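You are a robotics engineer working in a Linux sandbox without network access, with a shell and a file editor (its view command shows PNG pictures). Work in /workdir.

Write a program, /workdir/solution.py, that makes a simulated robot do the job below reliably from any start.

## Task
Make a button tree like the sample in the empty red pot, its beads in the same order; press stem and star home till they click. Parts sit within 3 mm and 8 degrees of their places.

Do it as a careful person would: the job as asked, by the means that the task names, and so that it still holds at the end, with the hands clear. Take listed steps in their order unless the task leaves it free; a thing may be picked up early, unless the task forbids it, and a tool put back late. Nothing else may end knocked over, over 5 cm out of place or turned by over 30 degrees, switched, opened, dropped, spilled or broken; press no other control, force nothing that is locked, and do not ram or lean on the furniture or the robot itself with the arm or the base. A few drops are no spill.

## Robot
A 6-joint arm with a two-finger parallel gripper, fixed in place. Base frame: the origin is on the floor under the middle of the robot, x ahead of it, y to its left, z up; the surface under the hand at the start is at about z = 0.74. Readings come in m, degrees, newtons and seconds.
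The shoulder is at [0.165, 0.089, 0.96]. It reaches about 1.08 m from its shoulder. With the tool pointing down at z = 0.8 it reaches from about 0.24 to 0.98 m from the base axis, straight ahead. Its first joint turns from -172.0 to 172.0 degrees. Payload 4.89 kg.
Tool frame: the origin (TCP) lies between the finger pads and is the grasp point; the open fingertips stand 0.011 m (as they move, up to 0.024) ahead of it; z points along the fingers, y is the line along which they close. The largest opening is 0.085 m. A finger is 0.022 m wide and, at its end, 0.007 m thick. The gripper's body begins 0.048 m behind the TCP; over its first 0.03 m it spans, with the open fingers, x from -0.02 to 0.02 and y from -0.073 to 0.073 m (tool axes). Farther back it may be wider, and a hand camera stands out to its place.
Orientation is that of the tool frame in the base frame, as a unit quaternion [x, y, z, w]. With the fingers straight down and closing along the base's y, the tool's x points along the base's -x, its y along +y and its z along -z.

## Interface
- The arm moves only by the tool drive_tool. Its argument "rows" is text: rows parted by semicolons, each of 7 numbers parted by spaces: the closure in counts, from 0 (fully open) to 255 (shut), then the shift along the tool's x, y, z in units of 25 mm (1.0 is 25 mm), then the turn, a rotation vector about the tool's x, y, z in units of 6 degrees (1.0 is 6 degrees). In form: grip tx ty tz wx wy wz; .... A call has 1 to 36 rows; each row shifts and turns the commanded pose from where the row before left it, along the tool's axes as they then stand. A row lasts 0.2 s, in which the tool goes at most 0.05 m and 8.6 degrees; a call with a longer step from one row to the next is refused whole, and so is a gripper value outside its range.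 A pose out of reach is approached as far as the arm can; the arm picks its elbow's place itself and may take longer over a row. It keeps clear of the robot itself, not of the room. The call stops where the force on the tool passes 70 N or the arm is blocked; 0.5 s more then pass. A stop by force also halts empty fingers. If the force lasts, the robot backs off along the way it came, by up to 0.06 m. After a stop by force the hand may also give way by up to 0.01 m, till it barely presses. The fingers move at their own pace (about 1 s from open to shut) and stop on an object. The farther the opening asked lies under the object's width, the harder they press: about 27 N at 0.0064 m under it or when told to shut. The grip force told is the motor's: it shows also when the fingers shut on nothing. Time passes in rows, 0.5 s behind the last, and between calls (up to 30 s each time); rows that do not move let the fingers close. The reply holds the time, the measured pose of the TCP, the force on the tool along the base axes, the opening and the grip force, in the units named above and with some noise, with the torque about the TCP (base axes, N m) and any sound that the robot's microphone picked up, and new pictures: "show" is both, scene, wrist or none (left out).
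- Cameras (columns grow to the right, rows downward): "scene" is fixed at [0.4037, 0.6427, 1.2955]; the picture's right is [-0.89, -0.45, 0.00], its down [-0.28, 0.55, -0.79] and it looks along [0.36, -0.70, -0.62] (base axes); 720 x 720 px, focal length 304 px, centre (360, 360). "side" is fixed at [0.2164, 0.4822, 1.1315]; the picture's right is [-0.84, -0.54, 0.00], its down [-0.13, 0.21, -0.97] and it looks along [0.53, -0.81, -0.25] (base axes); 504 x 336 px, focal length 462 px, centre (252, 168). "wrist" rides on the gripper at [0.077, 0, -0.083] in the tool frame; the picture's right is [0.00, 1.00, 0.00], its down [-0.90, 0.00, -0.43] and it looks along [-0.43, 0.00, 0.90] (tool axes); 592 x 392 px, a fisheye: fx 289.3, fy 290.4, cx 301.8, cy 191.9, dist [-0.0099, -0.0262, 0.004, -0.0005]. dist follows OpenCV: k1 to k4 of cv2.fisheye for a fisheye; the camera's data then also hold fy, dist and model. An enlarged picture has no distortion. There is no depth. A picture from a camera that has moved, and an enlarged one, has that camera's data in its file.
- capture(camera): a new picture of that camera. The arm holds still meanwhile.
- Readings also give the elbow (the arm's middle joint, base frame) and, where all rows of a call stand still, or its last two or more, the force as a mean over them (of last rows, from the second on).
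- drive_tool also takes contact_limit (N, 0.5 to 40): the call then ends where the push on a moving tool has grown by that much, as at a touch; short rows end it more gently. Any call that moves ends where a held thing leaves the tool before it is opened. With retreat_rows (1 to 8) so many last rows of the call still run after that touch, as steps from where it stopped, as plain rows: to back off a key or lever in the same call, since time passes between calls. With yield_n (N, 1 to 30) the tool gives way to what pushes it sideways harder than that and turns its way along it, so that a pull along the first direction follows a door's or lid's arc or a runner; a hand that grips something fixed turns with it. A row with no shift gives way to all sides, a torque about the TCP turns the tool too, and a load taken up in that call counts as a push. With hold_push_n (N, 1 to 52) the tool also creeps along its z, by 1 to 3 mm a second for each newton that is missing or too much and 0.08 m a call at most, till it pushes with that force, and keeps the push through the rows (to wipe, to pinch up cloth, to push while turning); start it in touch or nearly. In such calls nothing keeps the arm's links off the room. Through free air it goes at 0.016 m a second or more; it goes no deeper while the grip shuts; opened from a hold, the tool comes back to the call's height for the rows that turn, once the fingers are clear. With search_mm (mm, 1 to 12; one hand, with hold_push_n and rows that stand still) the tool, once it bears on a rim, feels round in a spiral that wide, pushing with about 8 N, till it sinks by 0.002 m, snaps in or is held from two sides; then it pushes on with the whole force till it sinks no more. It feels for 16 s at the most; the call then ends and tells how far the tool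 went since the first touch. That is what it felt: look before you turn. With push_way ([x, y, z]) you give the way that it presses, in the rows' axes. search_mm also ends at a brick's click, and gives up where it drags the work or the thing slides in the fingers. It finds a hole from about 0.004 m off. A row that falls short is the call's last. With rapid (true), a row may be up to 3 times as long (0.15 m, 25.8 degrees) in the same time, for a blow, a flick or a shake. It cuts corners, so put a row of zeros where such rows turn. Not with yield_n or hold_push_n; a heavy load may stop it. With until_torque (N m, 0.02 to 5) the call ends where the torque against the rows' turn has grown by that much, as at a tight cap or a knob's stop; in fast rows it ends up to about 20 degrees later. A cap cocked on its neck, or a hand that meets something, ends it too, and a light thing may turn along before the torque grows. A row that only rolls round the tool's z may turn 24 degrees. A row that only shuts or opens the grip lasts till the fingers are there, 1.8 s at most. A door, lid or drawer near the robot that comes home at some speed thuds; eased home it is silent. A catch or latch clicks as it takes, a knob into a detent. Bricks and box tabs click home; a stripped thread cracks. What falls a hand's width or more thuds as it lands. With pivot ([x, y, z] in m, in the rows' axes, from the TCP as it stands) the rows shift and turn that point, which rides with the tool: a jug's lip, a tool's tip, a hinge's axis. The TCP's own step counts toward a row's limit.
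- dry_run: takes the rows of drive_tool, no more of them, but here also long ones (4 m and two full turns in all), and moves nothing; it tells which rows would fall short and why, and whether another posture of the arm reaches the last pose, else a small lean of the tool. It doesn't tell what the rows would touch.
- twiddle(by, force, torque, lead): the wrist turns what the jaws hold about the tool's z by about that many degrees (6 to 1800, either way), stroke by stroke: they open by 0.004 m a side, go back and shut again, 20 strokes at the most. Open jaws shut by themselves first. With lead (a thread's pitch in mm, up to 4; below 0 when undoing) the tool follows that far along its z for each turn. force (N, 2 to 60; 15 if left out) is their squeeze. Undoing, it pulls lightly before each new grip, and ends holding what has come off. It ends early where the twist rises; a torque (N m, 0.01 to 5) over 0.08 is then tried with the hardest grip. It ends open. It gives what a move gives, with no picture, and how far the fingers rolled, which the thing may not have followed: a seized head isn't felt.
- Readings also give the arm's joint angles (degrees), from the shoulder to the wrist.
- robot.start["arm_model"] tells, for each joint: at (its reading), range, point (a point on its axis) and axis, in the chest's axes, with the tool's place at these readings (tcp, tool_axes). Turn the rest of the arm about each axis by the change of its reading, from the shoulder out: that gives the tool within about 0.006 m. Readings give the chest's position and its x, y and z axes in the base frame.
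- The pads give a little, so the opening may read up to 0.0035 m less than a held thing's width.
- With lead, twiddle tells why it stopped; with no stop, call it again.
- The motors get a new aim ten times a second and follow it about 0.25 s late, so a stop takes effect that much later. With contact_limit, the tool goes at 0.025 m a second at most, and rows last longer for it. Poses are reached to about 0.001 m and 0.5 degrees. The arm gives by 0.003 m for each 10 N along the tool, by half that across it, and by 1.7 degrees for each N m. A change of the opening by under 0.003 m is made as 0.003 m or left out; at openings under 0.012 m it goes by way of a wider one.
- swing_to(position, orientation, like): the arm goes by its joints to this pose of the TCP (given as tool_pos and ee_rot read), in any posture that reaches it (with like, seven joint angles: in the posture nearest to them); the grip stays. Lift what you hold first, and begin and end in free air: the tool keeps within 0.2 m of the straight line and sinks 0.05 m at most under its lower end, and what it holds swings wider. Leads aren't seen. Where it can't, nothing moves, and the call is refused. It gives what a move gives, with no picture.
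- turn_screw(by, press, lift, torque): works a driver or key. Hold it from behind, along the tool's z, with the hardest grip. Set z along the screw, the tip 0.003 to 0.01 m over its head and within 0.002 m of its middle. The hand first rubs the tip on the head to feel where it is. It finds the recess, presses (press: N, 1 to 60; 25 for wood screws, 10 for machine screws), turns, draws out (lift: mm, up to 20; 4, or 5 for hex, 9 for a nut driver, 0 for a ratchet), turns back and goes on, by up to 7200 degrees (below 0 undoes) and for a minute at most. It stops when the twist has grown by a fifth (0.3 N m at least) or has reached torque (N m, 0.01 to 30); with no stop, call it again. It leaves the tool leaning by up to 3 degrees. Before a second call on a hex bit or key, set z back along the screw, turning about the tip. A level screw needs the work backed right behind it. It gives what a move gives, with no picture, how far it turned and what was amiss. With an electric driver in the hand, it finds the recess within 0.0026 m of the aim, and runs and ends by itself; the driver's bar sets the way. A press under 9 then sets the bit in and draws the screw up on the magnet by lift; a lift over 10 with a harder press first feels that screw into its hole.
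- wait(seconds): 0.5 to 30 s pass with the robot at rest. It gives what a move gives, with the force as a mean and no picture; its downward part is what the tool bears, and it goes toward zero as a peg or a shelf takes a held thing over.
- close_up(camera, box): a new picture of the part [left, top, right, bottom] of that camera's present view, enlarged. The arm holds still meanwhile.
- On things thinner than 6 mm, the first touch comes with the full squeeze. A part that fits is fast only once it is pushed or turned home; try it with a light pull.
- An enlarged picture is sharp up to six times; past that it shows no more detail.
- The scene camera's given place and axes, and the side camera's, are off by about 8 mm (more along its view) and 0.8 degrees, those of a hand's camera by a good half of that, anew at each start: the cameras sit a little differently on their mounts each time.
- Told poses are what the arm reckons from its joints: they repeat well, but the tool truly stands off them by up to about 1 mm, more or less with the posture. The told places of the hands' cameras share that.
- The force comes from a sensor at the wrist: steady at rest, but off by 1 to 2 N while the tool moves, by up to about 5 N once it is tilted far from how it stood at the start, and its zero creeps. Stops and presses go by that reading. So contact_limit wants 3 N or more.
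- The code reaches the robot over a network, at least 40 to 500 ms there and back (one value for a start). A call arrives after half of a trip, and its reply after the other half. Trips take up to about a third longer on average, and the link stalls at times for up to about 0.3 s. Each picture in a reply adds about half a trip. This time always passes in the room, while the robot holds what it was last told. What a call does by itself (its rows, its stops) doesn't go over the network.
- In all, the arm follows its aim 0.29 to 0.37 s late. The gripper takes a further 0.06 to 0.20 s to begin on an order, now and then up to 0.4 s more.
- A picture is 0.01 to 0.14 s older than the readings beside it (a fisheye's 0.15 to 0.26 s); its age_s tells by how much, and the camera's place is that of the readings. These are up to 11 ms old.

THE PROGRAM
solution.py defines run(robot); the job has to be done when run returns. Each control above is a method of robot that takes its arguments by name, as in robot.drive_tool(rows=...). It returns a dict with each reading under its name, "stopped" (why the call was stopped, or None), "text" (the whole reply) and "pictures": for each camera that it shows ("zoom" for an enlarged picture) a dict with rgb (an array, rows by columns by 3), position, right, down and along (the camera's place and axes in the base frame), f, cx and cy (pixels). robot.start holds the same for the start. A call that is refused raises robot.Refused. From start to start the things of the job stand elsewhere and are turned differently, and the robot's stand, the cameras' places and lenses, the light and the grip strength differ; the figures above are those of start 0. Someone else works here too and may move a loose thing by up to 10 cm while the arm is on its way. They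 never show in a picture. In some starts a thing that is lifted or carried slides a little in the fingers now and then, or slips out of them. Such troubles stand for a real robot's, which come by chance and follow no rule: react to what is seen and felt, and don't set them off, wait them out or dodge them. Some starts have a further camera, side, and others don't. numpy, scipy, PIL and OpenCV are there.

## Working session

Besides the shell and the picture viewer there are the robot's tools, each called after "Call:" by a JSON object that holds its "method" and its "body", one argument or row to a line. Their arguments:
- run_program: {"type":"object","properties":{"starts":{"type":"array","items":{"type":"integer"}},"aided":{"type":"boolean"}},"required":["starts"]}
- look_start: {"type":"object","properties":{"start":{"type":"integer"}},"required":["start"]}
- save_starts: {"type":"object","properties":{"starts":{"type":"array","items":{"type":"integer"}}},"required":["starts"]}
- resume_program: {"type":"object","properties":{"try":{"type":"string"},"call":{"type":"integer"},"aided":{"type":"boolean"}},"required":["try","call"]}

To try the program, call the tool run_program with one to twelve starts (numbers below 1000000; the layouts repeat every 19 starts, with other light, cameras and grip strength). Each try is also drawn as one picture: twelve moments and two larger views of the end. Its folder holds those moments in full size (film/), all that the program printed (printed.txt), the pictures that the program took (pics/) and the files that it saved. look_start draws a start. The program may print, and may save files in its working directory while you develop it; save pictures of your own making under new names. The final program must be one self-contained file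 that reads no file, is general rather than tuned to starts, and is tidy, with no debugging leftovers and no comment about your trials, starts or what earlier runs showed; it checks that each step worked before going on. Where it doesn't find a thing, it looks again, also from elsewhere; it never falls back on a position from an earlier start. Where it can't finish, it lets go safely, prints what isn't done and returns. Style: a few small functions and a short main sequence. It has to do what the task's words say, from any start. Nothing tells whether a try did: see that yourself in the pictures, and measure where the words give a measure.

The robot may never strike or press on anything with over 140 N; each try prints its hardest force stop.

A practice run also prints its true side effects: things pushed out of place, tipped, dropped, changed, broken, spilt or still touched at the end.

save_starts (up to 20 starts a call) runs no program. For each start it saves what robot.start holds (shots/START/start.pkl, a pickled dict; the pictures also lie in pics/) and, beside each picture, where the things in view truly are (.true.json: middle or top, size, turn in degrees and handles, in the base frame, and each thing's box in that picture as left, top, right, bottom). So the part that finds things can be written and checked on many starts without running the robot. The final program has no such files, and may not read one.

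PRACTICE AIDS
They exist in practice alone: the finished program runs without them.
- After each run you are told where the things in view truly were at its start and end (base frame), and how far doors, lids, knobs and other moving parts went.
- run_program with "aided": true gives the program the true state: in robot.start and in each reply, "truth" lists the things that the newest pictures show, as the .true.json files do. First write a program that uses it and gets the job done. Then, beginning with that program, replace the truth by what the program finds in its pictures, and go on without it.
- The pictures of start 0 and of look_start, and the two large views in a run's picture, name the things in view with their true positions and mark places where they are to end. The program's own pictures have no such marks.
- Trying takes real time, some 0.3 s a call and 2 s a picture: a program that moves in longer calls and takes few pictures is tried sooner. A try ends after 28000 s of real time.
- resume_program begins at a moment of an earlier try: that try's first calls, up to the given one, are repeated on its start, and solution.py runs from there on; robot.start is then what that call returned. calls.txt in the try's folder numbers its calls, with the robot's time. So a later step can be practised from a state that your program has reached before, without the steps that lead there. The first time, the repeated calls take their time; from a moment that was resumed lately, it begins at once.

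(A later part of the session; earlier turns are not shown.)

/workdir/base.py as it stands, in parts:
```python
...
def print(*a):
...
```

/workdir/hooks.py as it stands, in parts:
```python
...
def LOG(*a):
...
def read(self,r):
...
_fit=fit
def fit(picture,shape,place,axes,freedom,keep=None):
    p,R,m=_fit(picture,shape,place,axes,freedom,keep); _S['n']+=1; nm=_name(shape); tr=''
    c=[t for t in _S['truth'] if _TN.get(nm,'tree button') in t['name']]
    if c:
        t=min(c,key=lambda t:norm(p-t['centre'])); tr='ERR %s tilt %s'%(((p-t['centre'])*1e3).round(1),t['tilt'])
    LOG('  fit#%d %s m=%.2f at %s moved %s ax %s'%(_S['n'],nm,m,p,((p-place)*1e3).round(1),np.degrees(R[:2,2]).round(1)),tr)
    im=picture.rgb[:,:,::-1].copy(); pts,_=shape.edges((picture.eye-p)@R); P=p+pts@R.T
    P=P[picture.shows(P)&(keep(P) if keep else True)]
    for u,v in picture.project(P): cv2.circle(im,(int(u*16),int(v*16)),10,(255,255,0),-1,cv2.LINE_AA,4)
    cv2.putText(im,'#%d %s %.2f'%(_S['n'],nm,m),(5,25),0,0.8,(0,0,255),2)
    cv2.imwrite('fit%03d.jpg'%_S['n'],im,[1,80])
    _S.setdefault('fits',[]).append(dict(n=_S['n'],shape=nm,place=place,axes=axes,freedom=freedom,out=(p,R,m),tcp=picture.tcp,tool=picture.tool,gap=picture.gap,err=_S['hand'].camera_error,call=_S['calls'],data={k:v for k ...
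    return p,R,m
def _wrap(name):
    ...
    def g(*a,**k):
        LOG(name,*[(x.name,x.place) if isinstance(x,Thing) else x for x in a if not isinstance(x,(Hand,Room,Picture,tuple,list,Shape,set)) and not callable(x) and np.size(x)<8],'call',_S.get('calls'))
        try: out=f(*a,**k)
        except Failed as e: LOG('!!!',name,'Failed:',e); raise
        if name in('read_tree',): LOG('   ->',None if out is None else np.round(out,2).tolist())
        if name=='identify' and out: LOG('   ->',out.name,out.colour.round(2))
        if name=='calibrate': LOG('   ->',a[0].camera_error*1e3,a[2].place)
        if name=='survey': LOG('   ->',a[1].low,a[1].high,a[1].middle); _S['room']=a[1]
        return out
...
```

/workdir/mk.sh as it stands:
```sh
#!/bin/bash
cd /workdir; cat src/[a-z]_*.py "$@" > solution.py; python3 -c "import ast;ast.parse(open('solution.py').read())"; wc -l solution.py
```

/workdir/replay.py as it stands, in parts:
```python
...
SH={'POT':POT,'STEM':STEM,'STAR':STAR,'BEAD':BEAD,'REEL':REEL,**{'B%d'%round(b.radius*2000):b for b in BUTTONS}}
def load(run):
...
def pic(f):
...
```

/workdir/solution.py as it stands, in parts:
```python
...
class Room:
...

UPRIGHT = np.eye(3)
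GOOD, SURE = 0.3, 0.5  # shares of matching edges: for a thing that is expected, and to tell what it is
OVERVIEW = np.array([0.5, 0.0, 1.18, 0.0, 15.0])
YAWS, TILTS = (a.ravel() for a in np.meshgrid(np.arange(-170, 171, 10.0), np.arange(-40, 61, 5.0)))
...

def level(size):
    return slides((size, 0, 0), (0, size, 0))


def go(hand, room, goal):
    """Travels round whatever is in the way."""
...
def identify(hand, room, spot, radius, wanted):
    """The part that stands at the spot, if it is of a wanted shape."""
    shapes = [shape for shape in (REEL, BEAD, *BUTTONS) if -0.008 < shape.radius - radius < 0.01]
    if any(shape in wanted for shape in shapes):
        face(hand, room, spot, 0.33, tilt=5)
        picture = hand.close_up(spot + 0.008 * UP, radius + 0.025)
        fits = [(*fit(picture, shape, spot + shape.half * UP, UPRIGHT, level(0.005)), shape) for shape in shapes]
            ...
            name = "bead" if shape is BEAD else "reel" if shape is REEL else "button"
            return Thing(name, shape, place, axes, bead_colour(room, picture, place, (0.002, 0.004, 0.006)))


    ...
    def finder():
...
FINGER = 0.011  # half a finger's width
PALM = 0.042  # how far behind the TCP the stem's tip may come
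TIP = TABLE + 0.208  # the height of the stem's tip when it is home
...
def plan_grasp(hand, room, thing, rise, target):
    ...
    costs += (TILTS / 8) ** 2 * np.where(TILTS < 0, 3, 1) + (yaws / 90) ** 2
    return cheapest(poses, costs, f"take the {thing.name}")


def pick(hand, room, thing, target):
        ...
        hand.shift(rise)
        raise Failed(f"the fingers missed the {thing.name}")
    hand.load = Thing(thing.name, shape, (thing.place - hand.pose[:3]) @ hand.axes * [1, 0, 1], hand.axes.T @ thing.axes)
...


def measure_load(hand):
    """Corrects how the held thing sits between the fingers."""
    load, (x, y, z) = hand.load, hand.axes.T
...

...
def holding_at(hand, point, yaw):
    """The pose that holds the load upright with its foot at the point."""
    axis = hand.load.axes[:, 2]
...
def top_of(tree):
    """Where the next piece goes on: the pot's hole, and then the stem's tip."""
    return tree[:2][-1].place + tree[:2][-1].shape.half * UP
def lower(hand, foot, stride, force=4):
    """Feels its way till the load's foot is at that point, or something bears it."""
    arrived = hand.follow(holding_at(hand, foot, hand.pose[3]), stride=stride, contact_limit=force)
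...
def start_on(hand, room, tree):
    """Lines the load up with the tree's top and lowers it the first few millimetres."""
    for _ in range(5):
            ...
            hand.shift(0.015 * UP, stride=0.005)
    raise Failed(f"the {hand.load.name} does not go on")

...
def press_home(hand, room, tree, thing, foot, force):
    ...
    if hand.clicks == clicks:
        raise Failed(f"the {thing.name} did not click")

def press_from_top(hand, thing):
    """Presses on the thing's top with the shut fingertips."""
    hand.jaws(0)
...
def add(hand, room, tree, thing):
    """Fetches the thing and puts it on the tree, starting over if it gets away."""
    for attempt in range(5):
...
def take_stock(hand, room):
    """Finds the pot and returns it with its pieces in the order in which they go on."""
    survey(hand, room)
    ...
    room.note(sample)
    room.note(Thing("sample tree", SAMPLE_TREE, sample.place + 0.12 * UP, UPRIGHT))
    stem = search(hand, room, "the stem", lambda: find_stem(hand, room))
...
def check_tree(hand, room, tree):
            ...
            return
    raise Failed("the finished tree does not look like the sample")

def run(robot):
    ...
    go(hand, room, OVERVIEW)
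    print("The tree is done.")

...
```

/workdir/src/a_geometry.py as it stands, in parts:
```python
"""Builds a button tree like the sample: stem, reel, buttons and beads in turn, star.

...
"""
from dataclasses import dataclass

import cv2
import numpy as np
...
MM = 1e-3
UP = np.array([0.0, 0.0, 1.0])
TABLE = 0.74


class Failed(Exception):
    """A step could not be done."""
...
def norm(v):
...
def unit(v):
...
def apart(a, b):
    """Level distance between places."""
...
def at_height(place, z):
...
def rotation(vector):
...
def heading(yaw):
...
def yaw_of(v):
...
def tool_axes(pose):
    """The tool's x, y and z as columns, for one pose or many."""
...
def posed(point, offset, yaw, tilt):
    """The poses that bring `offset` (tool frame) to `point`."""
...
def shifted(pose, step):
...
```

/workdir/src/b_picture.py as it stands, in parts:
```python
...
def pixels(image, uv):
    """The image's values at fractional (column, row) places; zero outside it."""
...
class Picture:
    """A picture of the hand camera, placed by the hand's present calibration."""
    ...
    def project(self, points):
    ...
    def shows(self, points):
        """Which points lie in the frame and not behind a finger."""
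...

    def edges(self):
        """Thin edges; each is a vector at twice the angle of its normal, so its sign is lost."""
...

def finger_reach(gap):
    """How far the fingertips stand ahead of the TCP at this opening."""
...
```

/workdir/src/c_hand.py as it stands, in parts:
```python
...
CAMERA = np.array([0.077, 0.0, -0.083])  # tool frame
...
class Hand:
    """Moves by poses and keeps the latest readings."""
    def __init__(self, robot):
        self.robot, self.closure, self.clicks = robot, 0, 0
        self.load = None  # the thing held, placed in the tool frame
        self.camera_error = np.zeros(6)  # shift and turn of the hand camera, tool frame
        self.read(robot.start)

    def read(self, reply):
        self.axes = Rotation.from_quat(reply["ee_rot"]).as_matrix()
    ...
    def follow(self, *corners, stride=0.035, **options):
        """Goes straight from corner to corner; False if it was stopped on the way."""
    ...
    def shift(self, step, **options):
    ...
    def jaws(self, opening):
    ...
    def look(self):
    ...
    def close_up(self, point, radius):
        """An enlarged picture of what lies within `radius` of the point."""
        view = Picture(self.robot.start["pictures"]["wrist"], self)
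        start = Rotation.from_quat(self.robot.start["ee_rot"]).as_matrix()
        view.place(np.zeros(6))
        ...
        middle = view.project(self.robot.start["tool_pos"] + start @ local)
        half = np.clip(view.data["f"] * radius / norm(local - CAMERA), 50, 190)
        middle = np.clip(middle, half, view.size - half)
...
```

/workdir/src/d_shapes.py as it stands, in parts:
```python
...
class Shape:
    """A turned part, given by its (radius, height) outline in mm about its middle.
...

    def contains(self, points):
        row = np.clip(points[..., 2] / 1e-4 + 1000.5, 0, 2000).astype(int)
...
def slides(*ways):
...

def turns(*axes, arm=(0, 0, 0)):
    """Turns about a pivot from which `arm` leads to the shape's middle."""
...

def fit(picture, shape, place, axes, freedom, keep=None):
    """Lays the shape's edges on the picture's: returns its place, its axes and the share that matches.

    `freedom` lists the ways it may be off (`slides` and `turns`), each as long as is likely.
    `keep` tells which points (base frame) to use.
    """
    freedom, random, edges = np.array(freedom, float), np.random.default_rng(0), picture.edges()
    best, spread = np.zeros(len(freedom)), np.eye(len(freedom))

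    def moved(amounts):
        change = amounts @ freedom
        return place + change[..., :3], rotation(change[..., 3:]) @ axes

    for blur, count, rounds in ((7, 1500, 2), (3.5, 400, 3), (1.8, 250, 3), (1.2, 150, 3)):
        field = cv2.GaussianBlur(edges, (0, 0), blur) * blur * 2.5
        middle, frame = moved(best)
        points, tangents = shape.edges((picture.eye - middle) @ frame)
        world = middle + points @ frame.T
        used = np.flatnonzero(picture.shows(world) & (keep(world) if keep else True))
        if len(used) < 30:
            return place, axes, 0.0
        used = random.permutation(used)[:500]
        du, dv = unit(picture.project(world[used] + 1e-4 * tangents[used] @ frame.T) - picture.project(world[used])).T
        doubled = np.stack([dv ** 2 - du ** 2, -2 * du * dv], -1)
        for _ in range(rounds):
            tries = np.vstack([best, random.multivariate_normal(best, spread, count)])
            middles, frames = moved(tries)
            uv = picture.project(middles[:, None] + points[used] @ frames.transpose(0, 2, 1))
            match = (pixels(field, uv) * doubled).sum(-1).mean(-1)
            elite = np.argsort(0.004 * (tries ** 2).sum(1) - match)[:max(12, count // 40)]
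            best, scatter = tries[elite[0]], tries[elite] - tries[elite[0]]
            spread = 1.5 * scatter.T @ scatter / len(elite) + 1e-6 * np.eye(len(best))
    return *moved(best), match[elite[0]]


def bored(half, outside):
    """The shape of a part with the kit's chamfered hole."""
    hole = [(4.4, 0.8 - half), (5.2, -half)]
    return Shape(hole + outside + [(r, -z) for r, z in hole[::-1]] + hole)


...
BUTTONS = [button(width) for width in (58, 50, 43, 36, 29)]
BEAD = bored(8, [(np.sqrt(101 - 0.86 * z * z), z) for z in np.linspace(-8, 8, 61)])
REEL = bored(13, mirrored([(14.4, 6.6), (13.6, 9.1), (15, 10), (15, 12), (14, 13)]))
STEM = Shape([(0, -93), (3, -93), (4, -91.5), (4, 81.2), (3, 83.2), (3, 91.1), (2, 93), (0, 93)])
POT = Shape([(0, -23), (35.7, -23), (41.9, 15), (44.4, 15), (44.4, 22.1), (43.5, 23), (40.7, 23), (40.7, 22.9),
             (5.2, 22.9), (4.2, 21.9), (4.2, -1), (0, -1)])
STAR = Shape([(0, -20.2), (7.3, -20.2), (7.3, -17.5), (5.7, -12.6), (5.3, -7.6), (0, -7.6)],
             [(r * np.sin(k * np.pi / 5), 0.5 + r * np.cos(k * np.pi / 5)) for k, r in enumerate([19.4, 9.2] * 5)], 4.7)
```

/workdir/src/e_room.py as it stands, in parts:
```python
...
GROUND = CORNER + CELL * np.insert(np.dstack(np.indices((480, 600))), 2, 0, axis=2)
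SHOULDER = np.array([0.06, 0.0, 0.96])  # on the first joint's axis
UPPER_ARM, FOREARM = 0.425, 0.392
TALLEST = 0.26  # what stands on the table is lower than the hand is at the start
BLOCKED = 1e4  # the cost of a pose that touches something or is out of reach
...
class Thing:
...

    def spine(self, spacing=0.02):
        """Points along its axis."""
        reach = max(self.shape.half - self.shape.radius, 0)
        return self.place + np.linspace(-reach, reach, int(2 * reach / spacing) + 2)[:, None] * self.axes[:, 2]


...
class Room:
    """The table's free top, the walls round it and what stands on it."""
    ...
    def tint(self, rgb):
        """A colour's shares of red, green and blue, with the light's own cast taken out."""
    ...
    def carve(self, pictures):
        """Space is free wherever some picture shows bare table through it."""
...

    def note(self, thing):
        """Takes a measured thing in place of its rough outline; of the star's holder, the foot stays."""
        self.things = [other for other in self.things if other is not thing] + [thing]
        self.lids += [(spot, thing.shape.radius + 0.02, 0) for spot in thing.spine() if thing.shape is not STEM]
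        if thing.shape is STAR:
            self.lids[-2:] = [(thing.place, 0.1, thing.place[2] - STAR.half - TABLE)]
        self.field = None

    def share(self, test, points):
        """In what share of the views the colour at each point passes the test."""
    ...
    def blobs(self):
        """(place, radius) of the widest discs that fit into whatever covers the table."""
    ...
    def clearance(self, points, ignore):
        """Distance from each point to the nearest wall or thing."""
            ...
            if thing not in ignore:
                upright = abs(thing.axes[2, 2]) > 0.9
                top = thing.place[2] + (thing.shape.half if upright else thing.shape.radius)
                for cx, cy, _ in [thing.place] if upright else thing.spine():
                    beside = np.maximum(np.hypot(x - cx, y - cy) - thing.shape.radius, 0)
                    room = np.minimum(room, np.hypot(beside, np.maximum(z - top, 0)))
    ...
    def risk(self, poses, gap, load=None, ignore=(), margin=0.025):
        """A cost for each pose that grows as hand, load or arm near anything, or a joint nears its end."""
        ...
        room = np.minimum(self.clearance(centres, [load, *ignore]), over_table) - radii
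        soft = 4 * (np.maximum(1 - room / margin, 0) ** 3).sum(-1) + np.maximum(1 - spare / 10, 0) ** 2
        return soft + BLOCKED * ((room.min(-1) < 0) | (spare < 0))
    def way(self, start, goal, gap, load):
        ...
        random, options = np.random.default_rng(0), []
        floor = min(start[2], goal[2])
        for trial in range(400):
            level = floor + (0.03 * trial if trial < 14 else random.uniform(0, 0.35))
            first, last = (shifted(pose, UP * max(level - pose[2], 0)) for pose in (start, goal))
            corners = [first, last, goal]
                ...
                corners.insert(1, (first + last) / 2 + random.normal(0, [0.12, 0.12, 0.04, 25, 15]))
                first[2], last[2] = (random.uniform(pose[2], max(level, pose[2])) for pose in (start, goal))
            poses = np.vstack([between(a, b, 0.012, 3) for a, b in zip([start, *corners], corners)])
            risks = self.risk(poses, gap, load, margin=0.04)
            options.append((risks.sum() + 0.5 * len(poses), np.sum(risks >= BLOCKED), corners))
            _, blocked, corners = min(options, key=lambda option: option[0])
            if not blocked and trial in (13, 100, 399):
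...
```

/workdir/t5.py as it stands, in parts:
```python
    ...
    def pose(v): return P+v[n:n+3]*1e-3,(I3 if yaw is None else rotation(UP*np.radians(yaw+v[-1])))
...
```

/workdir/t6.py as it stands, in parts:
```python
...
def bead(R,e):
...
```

```bash
cd /workdir && cp -r src src_v1 && python3 - <<'E'
def sub(f,a,b):
    s=open(f).read(); assert s.count(a)==1,(f,a,s.count(a)); open(f,'w').write(s.replace(a,b))
def cut(f,a,b,new):
    s=open(f).read(); i=s.index(a); j=s.index(b,i) if b else len(s); open(f,'w').write(s[:i]+new+s[j:])
sub('src/a_geometry.py',"from dataclasses import dataclass\n","from dataclasses import dataclass\nfrom functools import cached_property\n")
sub('src/a_geometry.py',"TABLE = 0.74\n","UPRIGHT = np.eye(3)\nTABLE = 0.74\n")
cut('src/b_picture.py',"    def edges(self):","def finger_reach",'''    @cached_property
    def edges(self):
        """Maps of the edges, from blurred to sharp; an edge is a vector at twice the angle of its normal."""
        smooth = cv2.GaussianBlur(np.log(self.rgb.astype(np.float32) + 20), (0, 0), 1.2)
        dv, du = np.gradient(smooth, axis=(0, 1))
        doubled = ((du + 1j * dv) ** 2).mean(-1)
        strength, normal = np.sqrt(abs(doubled)), np.exp(0.5j * np.angle(doubled))
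        uv, step = np.dstack(np.indices(strength.shape)[::-1]), np.dstack([normal.real, normal.imag])
        crest = (strength >= pixels(strength, uv + step)) & (strength > pixels(strength, uv - step))
        grain = max(0.006, 4 * np.percentile(strength, 30))
        field = crest * strength ** 4 / (strength ** 4 + grain ** 4) * normal ** 2
        field = np.dstack([field.real, field.imag]).astype(np.float32)
        return [cv2.GaussianBlur(field, (0, 0), blur) * blur * 2.5 for blur in (7, 3.5, 1.8, 1.2)]


''')
sub('src/c_hand.py',"""        self.load = None  # the thing held, placed in the tool frame
""","""        self.load = None  # the thing held, placed in the tool frame
        self.picked_at, self.picked_gap = None, 0.0
""")
sub('src/c_hand.py',"""        self.read(robot.start)
""","""        self.read(robot.start)
        self.first_view = Picture(robot.start["pictures"]["wrist"], self)
""")
cut('src/c_hand.py',"        view = Picture(self.robot.start[\"pictures\"][\"wrist\"], self)\n        start","        half = np.clip",'''        view, local = self.first_view, (point - self.pose[:3]) @ self.axes
        view.place(self.camera_error)
        middle = view.project(view.tcp + view.tool @ local)
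''')
sub('src/d_shapes.py',"""    def contains(self, points):""",'''    def depth(self, axes):
        """How far its lowest point lies under its middle when it is turned like that."""
        return max((self.outline @ [norm(axes[2, :2]), -axes[2, 2]]).max(), -(self.points @ axes[2]).min())

    def contains(self, points):''')
cut('src/d_shapes.py',"def fit(picture","def bored",'''def fit(picture, shape, place, axes, freedom, keep=None):
    """Lays the shape's edges on the picture's: returns its place, its axes and the share that matches.

    `freedom` lists the ways it may be off (`slides` and `turns`), each as long as is likely.
    `keep` tells which of the shape's points to use.
    """
    freedom, random = np.array(freedom, float), np.random.default_rng(0)

    def moved(amounts):
        change = amounts @ freedom
        return place + change[..., :3], rotation(change[..., 3:]) @ axes

    def narrow_down(fields):
        best, spread, count = np.zeros(len(freedom)), np.eye(len(freedom)), 2000
        for field in fields:
            middle, frame = moved(best)
            points, tangents = shape.edges((picture.eye - middle) @ frame)
            used = np.flatnonzero(picture.shows(middle + points @ frame.T) & (keep(points) if keep else True))
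            if len(used) < 30:
                return place, axes, 0.0
            used = random.permutation(used)[:400]
            ends = picture.project(middle + [points[used], points[used] + 1e-4 * tangents[used]] @ frame.T)
            du, dv = unit(ends[1] - ends[0]).T
            doubled = np.stack([dv ** 2 - du ** 2, -2 * du * dv], -1)
            for _ in range(4):
                tries = np.vstack([best, random.multivariate_normal(best, spread, count)])
                middles, frames = moved(tries)
                uv = picture.project(middles[:, None] + points[used] @ frames.transpose(0, 2, 1))
                match = (pixels(field, uv) * doubled).sum(-1).mean(-1)
                elite = np.argsort(0.004 * (tries ** 2).sum(1) - match)[:max(12, count // 40)]
                best, scatter, count = tries[elite[0]], tries[elite] - tries[elite[0]], 200
                spread = 1.5 * scatter.T @ scatter / len(elite) + 1e-6 * np.eye(len(best))
        return *moved(best), match[elite[0]]

    return best_fit([narrow_down(picture.edges), narrow_down(picture.edges[2:])])


def best_fit(fits):
    return max(fits, key=lambda result: result[2])


''')
sub('src/d_shapes.py','''def turns(*axes''','''def level(size):
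    return slides((size, 0, 0), (0, size, 0))


def turns(*axes''')
sub('src/e_room.py','''    def spine(self, spacing=0.02):
        """Points along its axis."""
        reach = max(self.shape.half - self.shape.radius, 0)
        return self.place + np.linspace(-reach, reach, int(2 * reach / spacing) + 2)[:, None] * self.axes[:, 2]
''','''    @property
    def upright(self):
        return self.axes[2, 2] > 0.9

    def along(self, length):
        """The point on its axis that lies so far over its middle."""
        return self.place + length * self.axes[:, 2]

    def spine(self):
        reach = max(self.shape.half - self.shape.radius, 0)
        return self.along(np.linspace(-reach, reach, int(2 * reach / 0.02) + 2)[:, None])
''')
cut('src/e_room.py',"        self.lids += [(spot","        self.field = None\n\n    def share",'''        self.lids += [(spot, thing.shape.radius + 0.02, 0) for spot in thing.spine()
                      if thing.shape not in (STEM, STAR) or not thing.upright]
        if thing.shape is STAR and thing.upright:
            self.lids.append((thing.place, 0.1, thing.place[2] - STAR.half - TABLE))
''')
cut('src/e_room.py',"                upright = abs(thing.axes","                    beside =",'''                top = thing.place[2] + thing.shape.depth(-thing.axes)
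                for cx, cy, _ in [thing.place] if thing.upright else thing.spine():
''')
sub('src/e_room.py',"+ np.maximum(1 - spare / 10, 0) ** 2","+ 4 * np.maximum(1 - spare / 10, 0) ** 2")
sub('src/e_room.py',"""            options.append((risks.sum() + 0.5 * len(poses), np.sum(risks >= BLOCKED), corners))
""","""            leaving = np.argmin(risks[:5] >= BLOCKED) if tight else 0
            options.append((risks.sum() + 0.5 * len(poses), risks[leaving:].max() >= BLOCKED, corners))
""")
sub('src/e_room.py',"""        floor = min(start[2], goal[2])
""","""        floor, tight = min(start[2], goal[2]), self.risk(start, gap, load) >= BLOCKED
""")
sub('src/e_room.py',"level = floor +","height = floor +")
sub('src/e_room.py',"max(level - pose[2], 0)","max(height - pose[2], 0)")
sub('src/e_room.py',"max(level, pose[2])","max(height, pose[2])")
E
cat > src/f_find.py <<'E'
# ---------------------------------------------------------------- finding things

GOOD, SURE = 0.3, 0.5  # shares of matching edges: for a thing that is expected, and to tell what it is
OVERVIEW = np.array([0.5, 0.0, 1.18, 0.0, 15.0])
LEANS = np.arange(-60, 61, 5.0)
YAWS, TILTS = (a.ravel() for a in np.meshgrid(np.arange(-180, 171, 10.0), LEANS))
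RING = heading(np.arange(0, 360, 30.0))
COLUMN = np.linspace(0, 1, 10)[:, None] * UP

# What the tall things look like from afar: colours, and where they are from the thing's foot.
RED_RIM = is_red, 0.0425 * RING + 0.046 * UP
EMPTY_POT_MARKS = RED_RIM, (is_pale, 0.02 * RING + 0.046 * UP)
SAMPLE_MARKS = RED_RIM, (is_green, 0.075 * UP + 0.1 * COLUMN)
STEM_MARKS = (is_wood, 0.11 * UP + 0.075 * COLUMN),
STAR_MARKS = (is_gold, 0.035 * UP + 0.025 * COLUMN),


def go(hand, room, goal):
    """Travels round whatever is in the way."""
    arrived = hand.follow(*room.way(hand.pose, goal, hand.gap, hand.load))
    check_hold(hand)
    if not arrived or norm(hand.pose[:3] - goal[:3]) > 0.005:
        raise Failed(f"the arm was held up ({hand.stopped})")


def check_hold(hand):
    if hand.load and hand.gap < hand.picked_gap - 0.004:
        name, hand.load = hand.load.name, None
        raise Failed(f"the {name} slipped out")


def cheapest(options, costs, what):
    if costs.min() >= BLOCKED:
        raise Failed(f"the arm has no room to {what}")
    return options[np.argmin(costs)]


def face(hand, room, point, distance, yaw=0.0, tilt=0.0, side=15.0):
    """Brings the camera to that distance from the point, as nearly as it can with this yaw and tilt."""
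    sight = np.array([-np.sin(np.radians(side)), 0, np.cos(np.radians(side))])
    poses = posed(point, CAMERA + distance * sight, YAWS, TILTS)
    lines = point - (tool_axes(poses) @ sight)[:, None] * np.linspace(0.08, distance, 20)[:, None]
    costs = room.risk(poses, hand.gap, hand.load, margin=0.04) + 20 * (room.clearance(lines, ()).min(1) < 0.008)
    costs += (norm(heading(YAWS) - heading(yaw)) / 0.6) ** 2 + ((TILTS - tilt) / 8) ** 2
    go(hand, room, cheapest(poses, costs, "look"))


def survey(hand, room, turn=0.0):
    """Maps the table anew from five places."""
    go(hand, room, OVERVIEW)
    pictures = [hand.look()]
    for way in heading(turn + np.array([140.0, 220, 320, 40])):
        face(hand, room, room.middle + 0.18 * way, 0.48, yaw=-turn, tilt=-10)
        pictures.append(hand.look())
    room.carve(pictures)


def search(hand, room, what, finder, *details):
    """Runs the finder on the map, and on new maps from other sides till it has a result."""
    for turn in (None, 35.0, -35.0):
        if turn:
            survey(hand, room, turn)
        found = finder(hand, room, *details)
        if found:
            return found
    raise Failed(f"{what} cannot be found")


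def likeliest(room, marks):
    """The three spots on the table, clear of known pots, that best show the marks."""
    spots = GROUND[room.taken]
    scores = np.prod([room.share(test, spots[:, None] + offsets).mean(1) for test, offsets in marks], 0)
    for pot in (thing for thing in room.things if thing.shape is POT):
        scores[apart(spots, pot.place) < 0.06] = 0
    for _ in range(3):
        if scores.max() > 0.08:
            near = apart(spots, spots[np.argmax(scores)])
            yield spots[(near < 0.03) & (scores > 0.93 * scores.max())].mean(0)
            scores[near < 0.06] = 0


def measure(hand, thing, freedom, slack=0.016):
    """Looks closely where the thing should be and corrects its place; False if it is not there."""
    head = STEM.half - 0.012 if thing.shape is STEM else 0
    picture = hand.close_up(thing.along(head), thing.shape.radius + slack)
    place, axes, match = fit(picture, thing.shape, thing.place, thing.axes, freedom,
                             keep=lambda points: points[:, 2] > head - (0.015 if head else 1))
    if match > GOOD:
        thing.place, thing.axes = place, axes
    return match > GOOD


def find_pot(hand, room, marks):
    for spot in likeliest(room, marks):
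        pot = Thing("pot", POT, spot + POT.half * UP, UPRIGHT)
        face(hand, room, pot.place, 0.42, tilt=10)
        if measure(hand, pot, level(0.012) + slides(UP * 0.003), slack=0.04):
            pot.place[2] = TABLE + POT.half
            return pot


def calibrate(hand, room, pot):
    """Finds how the camera sits on the hand, and the pot's place; False if the views of the pot disagree."""
    pictures, sightings = [], []
    for yaw, tilt, distance, side in ((0, 0, 0.33, 25), (0, 25, 0.22, 25), (-70, -20, 0.27, 8), (-130, 15, 0.22, 10),
                                      (0, -25, 0.17, 25), (70, 10, 0.2, 20), (130, -20, 0.3, 30)):
        face(hand, room, pot.place, distance, yaw, tilt, side)
        pictures.append(hand.close_up(pot.place, 0.075))
        place, _, match = fit(pictures[-1], POT, pot.place, UPRIGHT, slides(*UPRIGHT * 0.009))
        sightings.append((place - pictures[-1].eye) @ pictures[-1].axes)
        if match < GOOD:
            return False

    def misfit(guess):
        for picture in pictures:
            picture.place(guess[:6])
        seen = np.array([(guess[6:] - picture.eye) @ picture.axes for picture in pictures])
        off = (seen - sightings) / [0.3 * MM, 0.3 * MM, 0.5 * MM]
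        return np.r_[off.ravel(), guess[:3] / (5 * MM), guess[3:6] / 0.01, (guess[8] - TABLE - POT.half) / MM]

    result = least_squares(misfit, np.r_[hand.camera_error, pot.place])
    if abs(result.fun[:-7]).max() > 4:
        return False
    hand.camera_error, pot.place = result.x[:6], at_height(result.x[6:], TABLE + POT.half)
    for picture, _ in room.views:
        picture.place(hand.camera_error)
    room.carve([picture for picture, _ in room.views])
    return True


def find_empty_pot(hand, room):
    pot = find_pot(hand, room, EMPTY_POT_MARKS)
    if pot:
        room.note(pot)
        if calibrate(hand, room, pot):
            return pot
        room.forget(pot)


def find_stem(hand, room):
    for spot in likeliest(room, STEM_MARKS):
        stem = Thing("stem", STEM, spot + (0.006 + STEM.half) * UP, UPRIGHT)
        face(hand, room, stem.along(STEM.half), 0.3, tilt=20)
        if measure(hand, stem, level(0.008), slack=0.035):
            return stem


def find_star(hand, room):
    for spot in likeliest(room, STAR_MARKS):
        place = spot + (0.026 + STAR.half) * UP
        face(hand, room, place, 0.33, tilt=15)
        picture, freedom = hand.close_up(place, 0.04), level(0.004) + turns(UP * 0.2)
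        place, axes, match = best_fit(fit(picture, STAR, place, axes, freedom) for axes in spun(UPRIGHT, 180))
        if match > SURE:
            return Thing("star", STAR, place, axes)


def spun(axes, span):
    """The axes, turned about the vertical in steps of 30 degrees."""
    return [rotation(UP * turn) @ axes for turn in np.radians(np.arange(0, span, 30))]


def fallen(shape):
    """The ways other than its own in which a part can lie."""
    if shape is STAR:
        turned = [(0, 0, 0), (94, 0, 0), (0, 72, 0), (0, 144, 0)]
        return [axes for turn in np.radians(turned) for axes in spun(rotation(turn), 360)]
    on_side = rotation([0, np.pi / 2, 0])
    return spun(on_side, 360) + [on_side @ on_side] if shape in BUTTONS else spun(on_side, 180)


def bead_colour(room, picture, middle, heights):
    """The colour of a bead's near side at these heights above its middle."""
    ways = heading(yaw_of(picture.eye - middle) + np.linspace(-40, 40, 9))
    points = np.vstack([middle + np.sqrt(0.01 ** 2 - z ** 2) * ways + z * UP for z in heights])
    return room.tint(np.median(pixels(picture.rgb, picture.project(points)), 0))


def identify(hand, room, spot, guesses):
    """The part at the spot, if one of the guesses (shape, axes) fits it."""
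    face(hand, room, spot, 0.33, tilt=5)
    picture = hand.close_up(spot + 0.008 * UP, max(shape.radius for shape, _ in guesses) + 0.022)
    freedom = level(0.005) + turns(UP * 0.15)
    place, axes, match, shape = best_fit((*fit(picture, shape, spot + shape.depth(axes) * UP, axes, freedom), shape)
                                         for shape, axes in guesses)
    if match > SURE:
        name = {BEAD: "bead", REEL: "reel", STAR: "star"}.get(shape, "button")
        return Thing(name, shape, place, axes, bead_colour(room, picture, place, (0.006, 0.007, 0.008)))


def unknown_blobs(room, near):
    """(spot, upright parts that are of its size) for what is not known yet, the nearest first."""
    for spot, radius in sorted(room.blobs(), key=lambda blob: apart(blob[0], near)):
        if not any(apart(spot, thing.place) < thing.shape.radius + 0.003 for thing in room.things):
            yield spot, [shape for shape in (REEL, BEAD, *BUTTONS) if -0.008 < shape.radius - radius < 0.01]


def find_parts(hand, room, wanted):
    """Notes parts of the wanted shapes and strikes them off that list; True once it is empty."""
    for spot, shapes in unknown_blobs(room, room.middle):
        if apart(spot, room.middle) < 0.55 and any(shape in wanted for shape in shapes):
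            part = identify(hand, room, spot, [(shape, UPRIGHT) for shape in shapes])
            if part and part.shape in wanted:
                room.note(part)
                wanted.remove(part.shape)
    return not wanted


def find_lost_part(hand, room, thing):
    """Tries the spots that have the thing's colour, however it may lie there."""
    test = {STAR: is_gold, REEL: is_wood, BEAD: lambda tint: norm(tint - thing.colour) < 0.12}.get(thing.shape, is_green)
    for spot, shapes in unknown_blobs(room, thing.place):
        if shapes and room.share(test, spot + 0.008 * UP + np.vstack([0.004 * RING, 0.008 * RING])).mean() > 0.1:
            guesses = [(shape, UPRIGHT) for shape in shapes] + [(thing.shape, axes) for axes in fallen(thing.shape)]
            part = identify(hand, room, spot, guesses)
            if part and part.shape is thing.shape:
                return part


def find_fallen_stem(hand, room):
    """Looks for a wooden line on the table: from above for its place, then from the side for its slope."""
    wood, scores = room.share(is_wood, GROUND + 0.006 * UP).astype(np.float32), []
    ways, offsets = heading(np.arange(0, 180, 3.0)), (GROUND[:81, :81] - GROUND[40, 40])
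    for way in ways:
        line = (abs(offsets @ way) < STEM.half) * np.exp(-(offsets @ np.cross(UP, way) / 0.005) ** 2)
        beside = (abs(offsets @ way) < STEM.half) * np.exp(-(offsets @ np.cross(UP, way) / 0.02) ** 2)
        scores.append(cv2.filter2D(wood, -1, line / line.sum() - beside / beside.sum()))
    scores = np.array(scores)
    for _ in range(3):
        turn, *cell = np.unravel_index(np.argmax(scores), scores.shape)
        place, way = GROUND[tuple(cell)] + STEM.radius * UP, ways[turn]
        scores[:, apart(GROUND, place) < 0.1] = 0
        across = np.cross(UP, way)
        face(hand, room, place, 0.36, tilt=-15)
        picture, freedom = hand.close_up(place, 0.12), slides(way * 0.012, across * 0.004, UP * 0.003) + turns(UP * 0.03)
        place, axes, match = best_fit(fit(picture, STEM, place, rotation(across * end) @ rotation(UP * yaw), freedom)
                                      for end in (-np.pi / 2, np.pi / 2) for yaw in [0])
        face(hand, room, place, 0.33, yaw=yaw_of(across * np.sign(across[0])), tilt=25)
        freedom = slides(way * 0.003, across * 0.001, UP * 0.004) + turns(across * 0.05, UP * 0.005)
        place, axes, match = fit(hand.close_up(place, 0.11), STEM, place, axes, freedom)
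        if match > GOOD:
            return Thing("stem", STEM, place, axes)


def find_loose(hand, room, thing):
    if thing.shape is STEM:
        return find_stem(hand, room) or find_fallen_stem(hand, room)
    return thing.shape is STAR and find_star(hand, room) or find_lost_part(hand, room, thing)


def find_again(hand, room, thing):
    """Searches the table for a thing that is not where it was."""
    room.forget(thing)
    survey(hand, room)
    found = search(hand, room, f"the {thing.name}", find_loose, thing)
    thing.place, thing.axes = found.place, found.axes
    room.note(thing)


# ---------------------------------------------------------------- reading a tree

LAYERS = [REEL] + [shape for disc in BUTTONS for shape in (disc, BEAD)]
SEATS = TABLE + 2 * POT.half + np.cumsum([2 * shape.half for shape in LAYERS]) - [shape.half for shape in LAYERS]


def read_tree(hand, room, pot, yaw):
    """Looks at a whole tree from the side: its beads' colours from the bottom up, if all buttons sit right."""
    middle = at_height(pot.place, SEATS[4])
    face(hand, room, middle, 0.3, yaw, tilt=55)
    picture, colours = hand.close_up(middle, 0.11), []
    for shape, seat in zip(LAYERS[1::2], SEATS[1::2]):
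        place, _, match = fit(picture, shape, at_height(middle, seat), UPRIGHT, level(0.002) + slides(UP * 0.002),
                              keep=lambda points: norm(points[:, :2]) > shape.radius - 0.004)
        if match < GOOD or abs(place[2] - seat) > 0.003:
            return None
        colours.append(bead_colour(room, picture, place + (shape.half + BEAD.half) * UP, (-0.004, -0.003, -0.002)))
    return colours


def in_sample_order(hand, room, sample, beads):
    for yaw in yaw_of(sample.place - SHOULDER) + np.array([0, -30, 30]):
        colours = read_tree(hand, room, sample, yaw)
        if colours:
            unlike = norm(np.array(colours)[:, None] - [bead.colour for bead in beads])
            return [beads[k] for k in linear_sum_assignment(unlike ** 2)[1]]
    raise Failed("the sample cannot be read")


E
python3 - <<'E'
def sub(f,a,b):
    s=open(f).read(); assert s.count(a)==1,(f,a,s.count(a)); open(f,'w').write(s.replace(a,b))
sub('/workdir/src/e_room.py','''    def note(self, thing):
        """Takes a measured thing in place of its rough outline; of the star's holder, the foot stays."""
        self.things = [other for other in self.things if other is not thing] + [thing]
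''','''    def forget(self, *things):
        self.things = [other for other in self.things if other not in things]

    def note(self, thing):
        """Takes a measured thing in place of its rough outline; of the star's holder, the foot stays."""
        self.forget(thing)
        self.things.append(thing)
''')
sub('/workdir/src/f_find.py',"""rotation(across * end) @ rotation(UP * yaw), freedom)
                                      for end in (-np.pi / 2, np.pi / 2) for yaw in [0])""","""rotation(across * end), freedom)
                                      for end in (-np.pi / 2, np.pi / 2))""")
sub('/workdir/src/f_find.py',"(0.006, 0.007, 0.008)","(0.002, 0.004, 0.006)")
E
cat > src/g_build.py <<'E'
# ---------------------------------------------------------------- picking up

FINGER = 0.011  # half a finger's width
PALM = 0.045  # how far behind the TCP the stem's tip may come
TIP = TABLE + 0.208  # the height of the stem's tip when it is home
UPRIGHT_GRIP = {STEM: 0.057, STAR: -0.003, REEL: 0.002}  # where the fingertips end, over the middle
LYING_GRIP = {STEM: 0.06, STAR: 0.0065}  # where the fingers take it, along its axis


def lies_flat(thing):
    """Whether it is the star, on one of its faces."""
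    return thing.shape is STAR and abs(thing.axes[2, 1]) > 0.7


def grip_width(thing):
    return 2 * STAR.radius if lies_flat(thing) else thing.shape.width


def grasps(thing, yaws, tilts):
    """Poses whose lower fingertip corner comes just past the place where the thing is taken."""
    if thing.upright:
        corner, half = thing.along(UPRIGHT_GRIP.get(thing.shape, -0.012)), thing.shape.half
    else:
        corner, half = thing.along(LYING_GRIP.get(thing.shape, 0)) - 0.012 * UP, 0
    tilt = np.radians(tilts)
    inset = np.clip(0.3 * half / (abs(np.tan(tilt)) + 1e-9), 0.003, FINGER)
    offset = np.stack([np.copysign(FINGER - inset * np.cos(tilt), tilt), 0 * tilt,
                       finger_reach(grip_width(thing)) + inset * abs(np.sin(tilt))], -1)
    return posed(at_height(corner, max(corner[2], TABLE + 0.0015)), offset, yaws, tilts)


def plan_grasp(hand, room, thing, rise, target):
    """The grasp that has room, and leans least, both here and with the thing held upright over the target."""
    axis, yaws = thing.axes[:, 2], YAWS
    if thing.shape is STAR and not lies_flat(thing):
        yaws = yaw_of(np.cross(thing.axes[:, 1], UP)) - 180 * (YAWS < 0)
    elif abs(axis[2]) < 0.9:
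        yaws = yaw_of(axis) - 180 * (YAWS < 0)
    poses = grasps(thing, yaws, TILTS)
    costs = sum(room.risk(shifted(poses, UP * up), hand.gap, ignore=[thing]) for up in (0, rise / 2, rise))
    costs += (TILTS / 8) ** 2 * np.where(TILTS < 0, 1.5, 1) + norm(heading(yaws) - heading(0.0)) ** 2
    above = Thing(thing.name, thing.shape, target + (thing.shape.half + 0.015) * UP, UPRIGHT)
    there = room.risk(grasps(above, YAWS, TILTS), grip_width(thing), ignore=[thing]).reshape(len(LEANS), -1).min(1)
    later = (TILTS + np.degrees(np.arctan2(heading(yaws) @ axis, axis[2])) + 180) % 360 - 180
    costs += np.minimum(np.interp(later, LEANS, there), 100) + (later / 8) ** 2 + 100 * np.maximum(abs(later) / 60 - 1, 0)
    return cheapest(poses, costs, f"take the {thing.name}")


def pick(hand, room, thing, target):
    """Looks at the thing from just above, takes it and lifts it."""
    width = grip_width(thing)
    opening, rise = width + (0.025 if thing.shape is STEM else 0.016), UP * (0.056 if thing.shape is STEM else 0.04)
    hand.jaws(opening)
    grasp, planned = plan_grasp(hand, room, thing, rise[2], target), thing.place
    go(hand, room, shifted(grasp, rise))
    if not measure(hand, thing, level(0.004) + turns(UP * 0.03 * (thing.upright or thing.shape is not STEM))):
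        room.forget(thing)
        raise Failed(f"the {thing.name} is not where it was")
    if apart(planned, thing.place) > 0.006:
        room.note(thing)
        raise Failed(f"the {thing.name} has shifted")
    grasp = shifted(grasp, thing.place - planned)
    hand.follow(shifted(grasp, rise * 0.8))
    hand.follow(grasp, stride=0.004, contact_limit=4)
    if hand.pose[2] < grasp[2] + 0.003:
        hand.jaws(max(width - 0.012, 0))
    room.forget(thing)
    if abs(hand.gap - width) > 0.004:
        hand.jaws(opening)
        hand.shift(rise)
        raise Failed(f"the fingers missed the {thing.name}")
    hand.load = Thing(thing.name, thing.shape, (thing.place - hand.pose[:3]) @ hand.axes * [1, 0, 1], hand.axes.T @ thing.axes)
    hand.picked_at, hand.picked_gap = hand.pose, hand.gap
    hand.shift(0.035 * UP, stride=0.007)
    check_hold(hand)


def let_go(hand, rise):
    hand.load = None
    hand.jaws(hand.gap + 0.016)
    hand.shift(rise * UP, stride=0.015)


def set_down(hand, room, pose):
    """Feels its way down to the pose and leaves the load there."""
    go(hand, room, shifted(pose, 0.035 * UP))
    hand.follow(shifted(pose, -0.002 * UP), stride=0.002, contact_limit=3)
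    let_go(hand, 0.08)


def turn_over(hand, room):
    """Sets the load down on a free part of the table, as upright as the hand can hold it there."""
    spots = GROUND[::8, ::8][GROUND[::8, ::8, 0] > room.low[0] + 0.1]
    spot = spots[np.argmax(np.minimum(room.clearance(spots, ()), 0.08) - 0.1 * apart(spots, room.middle))]
    turned = tool_axes(posed(spot, np.zeros(3), YAWS, TILTS)) @ hand.load.axes
    poses = posed(np.array([spot + hand.load.shape.depth(axes) * UP for axes in turned]), hand.load.place, YAWS, TILTS)
    set_down(hand, room, cheapest(poses, room.risk(poses, hand.gap) - 200 * turned[:, 2, 2], "turn it over"))
    return spot


def measure_load(hand):
    """Corrects how the held thing sits between the fingers."""
    load, (x, y, z) = hand.load, hand.axes.T
    place = hand.pose[:3] + hand.axes @ load.place
    arm = place - hand.pose[:3] if load.shape is STEM else np.zeros(3)
    freedom = slides(x * 0.002, y * 0.0005, z * 0.003) + turns(y * 0.04, x * 0.005, arm=arm)
    picture = hand.close_up(place, max(load.shape.radius, 0.7 * load.shape.half) + 0.012)
    place, axes, match = fit(picture, load.shape, place, hand.axes @ load.axes, freedom)
    if match > GOOD:
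        load.place, load.axes = (place - hand.pose[:3]) @ hand.axes, hand.axes.T @ axes
    return match > GOOD


# ---------------------------------------------------------------- putting on the tree

PRESS = {STEM: 11, STAR: 18}  # newtons that make it click


def seat_of(tree, shape):
    """The height of the next piece's middle when it is home."""
    return TIP - STEM.half if shape is STEM else TIP + 0.01 if shape is STAR else SEATS[len(tree) - 2]


def top_of(tree):
    """Where the next piece goes on: the pot's hole, and then the stem's tip."""
    return tree[:2][-1].along(tree[:2][-1].shape.half)


def holding_at(hand, point, yaw):
    """The pose that holds the load upright with its foot at the point."""
    axis = hand.load.axes[:, 2]
    return posed(point, hand.load.along(-hand.load.shape.half), yaw, np.degrees(np.arctan2(-axis[0], -axis[2])))


def foot_of_load(hand):
    return hand.pose[:3] + hand.axes @ hand.load.along(-hand.load.shape.half)


def lower(hand, foot, stride, force=4):
    """Feels its way till the load's foot is at that point, or something bears it."""
    hand.follow(holding_at(hand, foot, hand.pose[3]), stride=stride, contact_limit=force)
    check_hold(hand)


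def measure_top(hand, tree):
    """Finds the pot's hole, or the stem's tip, which has some play."""
    if len(tree) == 1:
        return measure(hand, tree[0], level(0.003))
    pot, stem = tree[:2]
    stem.place, stem.axes = at_height(pot.place, TIP - STEM.half), UPRIGHT
    found = measure(hand, stem, level(0.001) + turns(*UPRIGHT[:2] * 0.012, arm=0.08 * UP))
    return found and apart(top_of(tree), pot.place) < 0.007


def find_tree_again(hand, room, tree):
    room.forget(*tree)
    survey(hand, room)
    pot = search(hand, room, "the pot", find_pot, [RED_RIM])
    for thing in tree:
        thing.place = at_height(pot.place, thing.place[2])
        room.note(thing)


def choose_yaw(hand, room, tree):
    """The yaw with the most room for putting the load on; None if it cannot be held upright there."""
    yaws, top = np.unique(YAWS), top_of(tree)
    poses = holding_at(hand, top + 0.018 * UP, yaws)
    costs = room.risk(poses, hand.gap, hand.load, tree) + (yaws / 60) ** 2
    for depth in (0, 0.025 if hand.load.shape in PRESS else 0.06):
        costs += room.risk(holding_at(hand, top - depth * UP, yaws), hand.gap, ignore=tree)
    return yaws[np.argmin(costs)] if costs.min() < BLOCKED and abs(poses[0, 4]) < 75 else None


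def start_on(hand, room, tree, yaw):
    """Lines the load up with the tree's top and lowers it the first few millimetres."""
    face(hand, room, top_of(tree), 0.14 + 2 * hand.load.shape.half, yaw, tilt=10)
    if not measure_top(hand, tree):
        find_tree_again(hand, room, tree)
        raise Failed("the pot is not where it was")
    top = top_of(tree)
    go(hand, room, holding_at(hand, top + 0.018 * UP, yaw))
    if not measure_load(hand):
        raise Failed(f"the {hand.load.name} cannot be made out in the fingers")
    hand.follow(holding_at(hand, top + 0.012 * UP, yaw), holding_at(hand, top + 0.004 * UP, yaw), stride=0.012)
    lower(hand, top - 0.005 * UP, 0.001)
    if foot_of_load(hand)[2] > top[2] - 0.003:
        hand.shift(0.02 * UP, stride=0.005)
        raise Failed(f"the {hand.load.name} does not go on")


def press_home(hand, tree):
    """Presses the held stem or star straight down till it clicks."""
    shape, clicks = hand.load.shape, hand.clicks
    home = at_height(tree[0].place if shape is STAR else foot_of_load(hand), seat_of(tree, shape) - shape.half)
    lower(hand, home + 0.005 * UP, 0.002)
    for limit in (PRESS[shape], PRESS[shape] + 6):
        if hand.clicks == clicks:
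            lower(hand, home - 0.009 * UP, 0.001, limit)
            hand.shift(UP * 0.0003 * max(hand.force[2] - 1, 0), stride=0.002)


def slide_down(hand, tree):
    """Leads the held part down the stem as far as the palm allows."""
    shape = hand.load.shape
    deepest = TIP - (PALM + hand.load.place[2]) / np.cos(np.radians(hand.pose[4]))
    lower(hand, at_height(tree[0].place, max(deepest, seat_of(tree, shape) + 0.001) - shape.half), 0.003)


def put_on(hand, room, tree, thing):
    yaw = choose_yaw(hand, room, tree)
    if yaw is None:
        thing.place = turn_over(hand, room)
        raise Failed(f"the {thing.name} had to be turned over")
    start_on(hand, room, tree, yaw)
    (press_home if thing.shape in PRESS else slide_down)(hand, tree)
    thing.axes = hand.axes @ hand.load.axes
    let_go(hand, TIP + 0.08 - hand.pose[2])


def sits_on(hand, room, tree, thing):
    """Looks whether the thing is on the tree, and notes it there if so."""
    seat = at_height(tree[0].place, seat_of(tree, thing.shape))
    seen = Thing(thing.name, thing.shape, seat, thing.axes if thing.shape is STAR else UPRIGHT)
    face(hand, room, seen.along(thing.shape.half), 0.2, hand.pose[3], tilt=25)
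    loose = thing.shape in PRESS
    if not measure(hand, seen, level(0.0015) + slides(UP * (0.004 if loose else 0.002)) + turns(UP * 0.1)):
        return False
    if apart(seen.place, seat) > 0.007 or abs(seen.place[2] - seat[2]) > (0.012 if loose else 0.004):
        return False
    thing.place, thing.axes = seat, seen.axes
    room.note(thing)
    return True


def press_from_top(hand, room, thing):
    """Presses on the thing's top with the shut fingertips."""
    hand.jaws(0)
    poses = posed(thing.along(thing.shape.half + 0.025), [0, 0, finger_reach(0)], YAWS, TILTS)
    above = cheapest(poses, room.risk(poses, 0) + (TILTS / 3) ** 2 + (YAWS / 60) ** 2, "press")
    go(hand, room, above)
    hand.follow(shifted(above, -0.037 * UP), stride=0.001, contact_limit=25)
    hand.follow(above, stride=0.01)


def add(hand, room, tree, thing):
    """Fetches the thing and puts it on the tree, starting over if it gets away."""
    clicks = hand.clicks
    for _ in range(10):
        try:
            if not hand.load:
                pick(hand, room, thing, top_of(tree))
            put_on(hand, room, tree, thing)
        except Failed as trouble:
            print(f"Once more: {trouble}.")
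        if not hand.load and thing not in room.things:
            if sits_on(hand, room, tree, thing):
                break
            find_again(hand, room, thing)
    else:
        raise Failed(f"the {thing.name} could not be put on")
    for _ in range(2):
        if thing.shape in PRESS and hand.clicks == clicks:
            press_from_top(hand, room, thing)
    if thing.shape in PRESS and hand.clicks == clicks:
        raise Failed(f"the {thing.name} did not click")
    tree.append(thing)


# ---------------------------------------------------------------- the job

SAMPLE_TREE = Shape([(0, -100), (30, -100), (30, 100), (0, 100)])  # the room that it takes


def take_stock(hand, room):
    """Finds the pot and returns it with its pieces in the order in which they go on."""
    survey(hand, room)
    sample = search(hand, room, "the sample", find_pot, SAMPLE_MARKS)
    room.note(sample)
    room.note(Thing("sample tree", SAMPLE_TREE, sample.along(0.12), UPRIGHT))
    pot = search(hand, room, "the empty pot", find_empty_pot)
    stem = search(hand, room, "the stem", find_stem)
    room.note(stem)
    star = search(hand, room, "the star", find_star)
    room.note(star)
    search(hand, room, "a part", find_parts, list(LAYERS))
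    beads = iter(in_sample_order(hand, room, sample, [thing for thing in room.things if thing.shape is BEAD]))
    by_shape = {thing.shape: thing for thing in room.things}
    return pot, [stem] + [next(beads) if shape is BEAD else by_shape[shape] for shape in LAYERS] + [star]


def check_tree(hand, room, tree):
    beads = np.array([thing.colour for thing in tree if thing.shape is BEAD])
    for yaw in yaw_of(tree[0].place - SHOULDER) + np.array([0, -40, 40]):
        colours = read_tree(hand, room, tree[0], yaw)
        if colours and (norm(np.array(colours)[:, None] - beads).argmin(1) == np.arange(len(beads))).all():
            return
    raise Failed("the finished tree does not look like the sample")


def withdraw(hand, room):
    """Puts back whatever is held and takes the hand clear."""
    try:
        if hand.load:
            set_down(hand, room, hand.picked_at)
        go(hand, room, OVERVIEW)
    except (Failed, hand.robot.Refused) as trouble:
        print(f"The hand stays where it is: {trouble}.")


def run(robot):
    hand = Hand(robot)
    hand.follow(shifted(hand.pose, UP * (OVERVIEW[2] - hand.pose[2])), OVERVIEW)
    room, tree = Room(hand.look()), []
    try:
        pot, pieces = take_stock(hand, room)
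        tree.append(pot)
        for piece in pieces:
            add(hand, room, tree, piece)
        check_tree(hand, room, tree)
        print("The tree is done.")
    except (Failed, robot.Refused) as trouble:
        print(f"The tree is not done, as {trouble}. {len(tree[1:])} of its {len(LAYERS) + 2} pieces are on.")
    withdraw(hand, room)
E
python3 - <<'E'
s=open('/workdir/hooks.py').read()
s=s.replace("P=p+pts@R.T\n    P=P[picture.shows(P)&(keep(P) if keep else True)]","P=p+pts@R.T\n    P=P[picture.shows(P)&(keep(pts) if keep else True)]")
import re
s=re.sub(r"for _n in '.*?'\.split","for _n in 'go survey calibrate identify read_tree pick add start_on find_again find_fallen_stem find_tree_again check_tree lower press_home press_from_top set_down turn_over sits_on straighten put_on withdraw'.split",s)
s=s.replace("if name=='identify' and out: LOG('   ->',out.name,out.colour.round(2))","if name=='identify' and out: LOG('   ->',out.name,out.colour.round(2),out.axes[:,2].round(2))\n        if name=='sits_on' and not out: LOG('   -> NOT ON')")
open('/workdir/hooks.py','w').write(s)
E
./mk.sh hooks.py; python3 -m pyflakes solution.py | head; cat > t14.py <<'E'
from replay import *
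F=[f for r in ('010_start0','011_start2') for f in load(r) if f['file'] and f['true'] is not None and norm(f['true']-f['out'][0])<0.003 and f['out'][2]>0.5 and f['shape']!='STEM'][::5]
t=time.time(); D=[]
for f in F:
    q,R,m=fit(pic(f),SH[f['shape']],f['place'],f['axes'],f['freedom']); D.append((norm(q-f['out'][0])*1e3,m-f['out'][2]))
print(len(F),(time.time()-t)/len(F)); print(np.round(D,2).T)
for sh in (STAR,BEAD,BUTTONS[0],REEL): print([round(sh.depth(a)*1e3,1) for a in fallen(sh)[::6]], sh.radius)
E
python3 t14.py
```

```text
1272 solution.py
21 0.27986155237470356
[[ 3.73  0.01  0.01  0.    0.02  0.    0.01  0.01  0.    0.03  0.01  0.02  0.01  0.02  0.25  0.02  0.41  0.51  0.03  0.66  0.06]
 [-0.6   0.    0.   -0.02  0.    0.    0.02  0.    0.   -0.01 -0.    0.01  0.   -0.    0.04  0.02  0.01  0.01  0.    0.02  0.  ]]
[np.float64(20.2), np.float64(20.2), np.float64(6.1), np.float64(6.1), np.float64(15.5), np.float64(15.5), np.float64(16.1), np.float64(16.1)] 0.018450496416125978
[np.float64(10.0)] 0.01004987562112089
[np.float64(29.0), np.float64(29.0), np.float64(4.5)] 0.029
[np.float64(15.0)] 0.015
python3.13: No module named pyflakes
```

```bash
cd /workdir && python3 - <<'E'
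def sub(f,a,b):
    s=open(f).read(); assert s.count(a)==1,(f,a,s.count(a)); open(f,'w').write(s.replace(a,b))
sub('src/g_build.py',"""    face(hand, room, seen.along(thing.shape.half), 0.2, hand.pose[3], tilt=25)
""","""    room.note(seen)
    face(hand, room, seen.along(thing.shape.half), 0.2, hand.pose[3], tilt=25)
    room.forget(seen)
""")
E
./mk.sh hooks.py
```

```text
1274 solution.py
```

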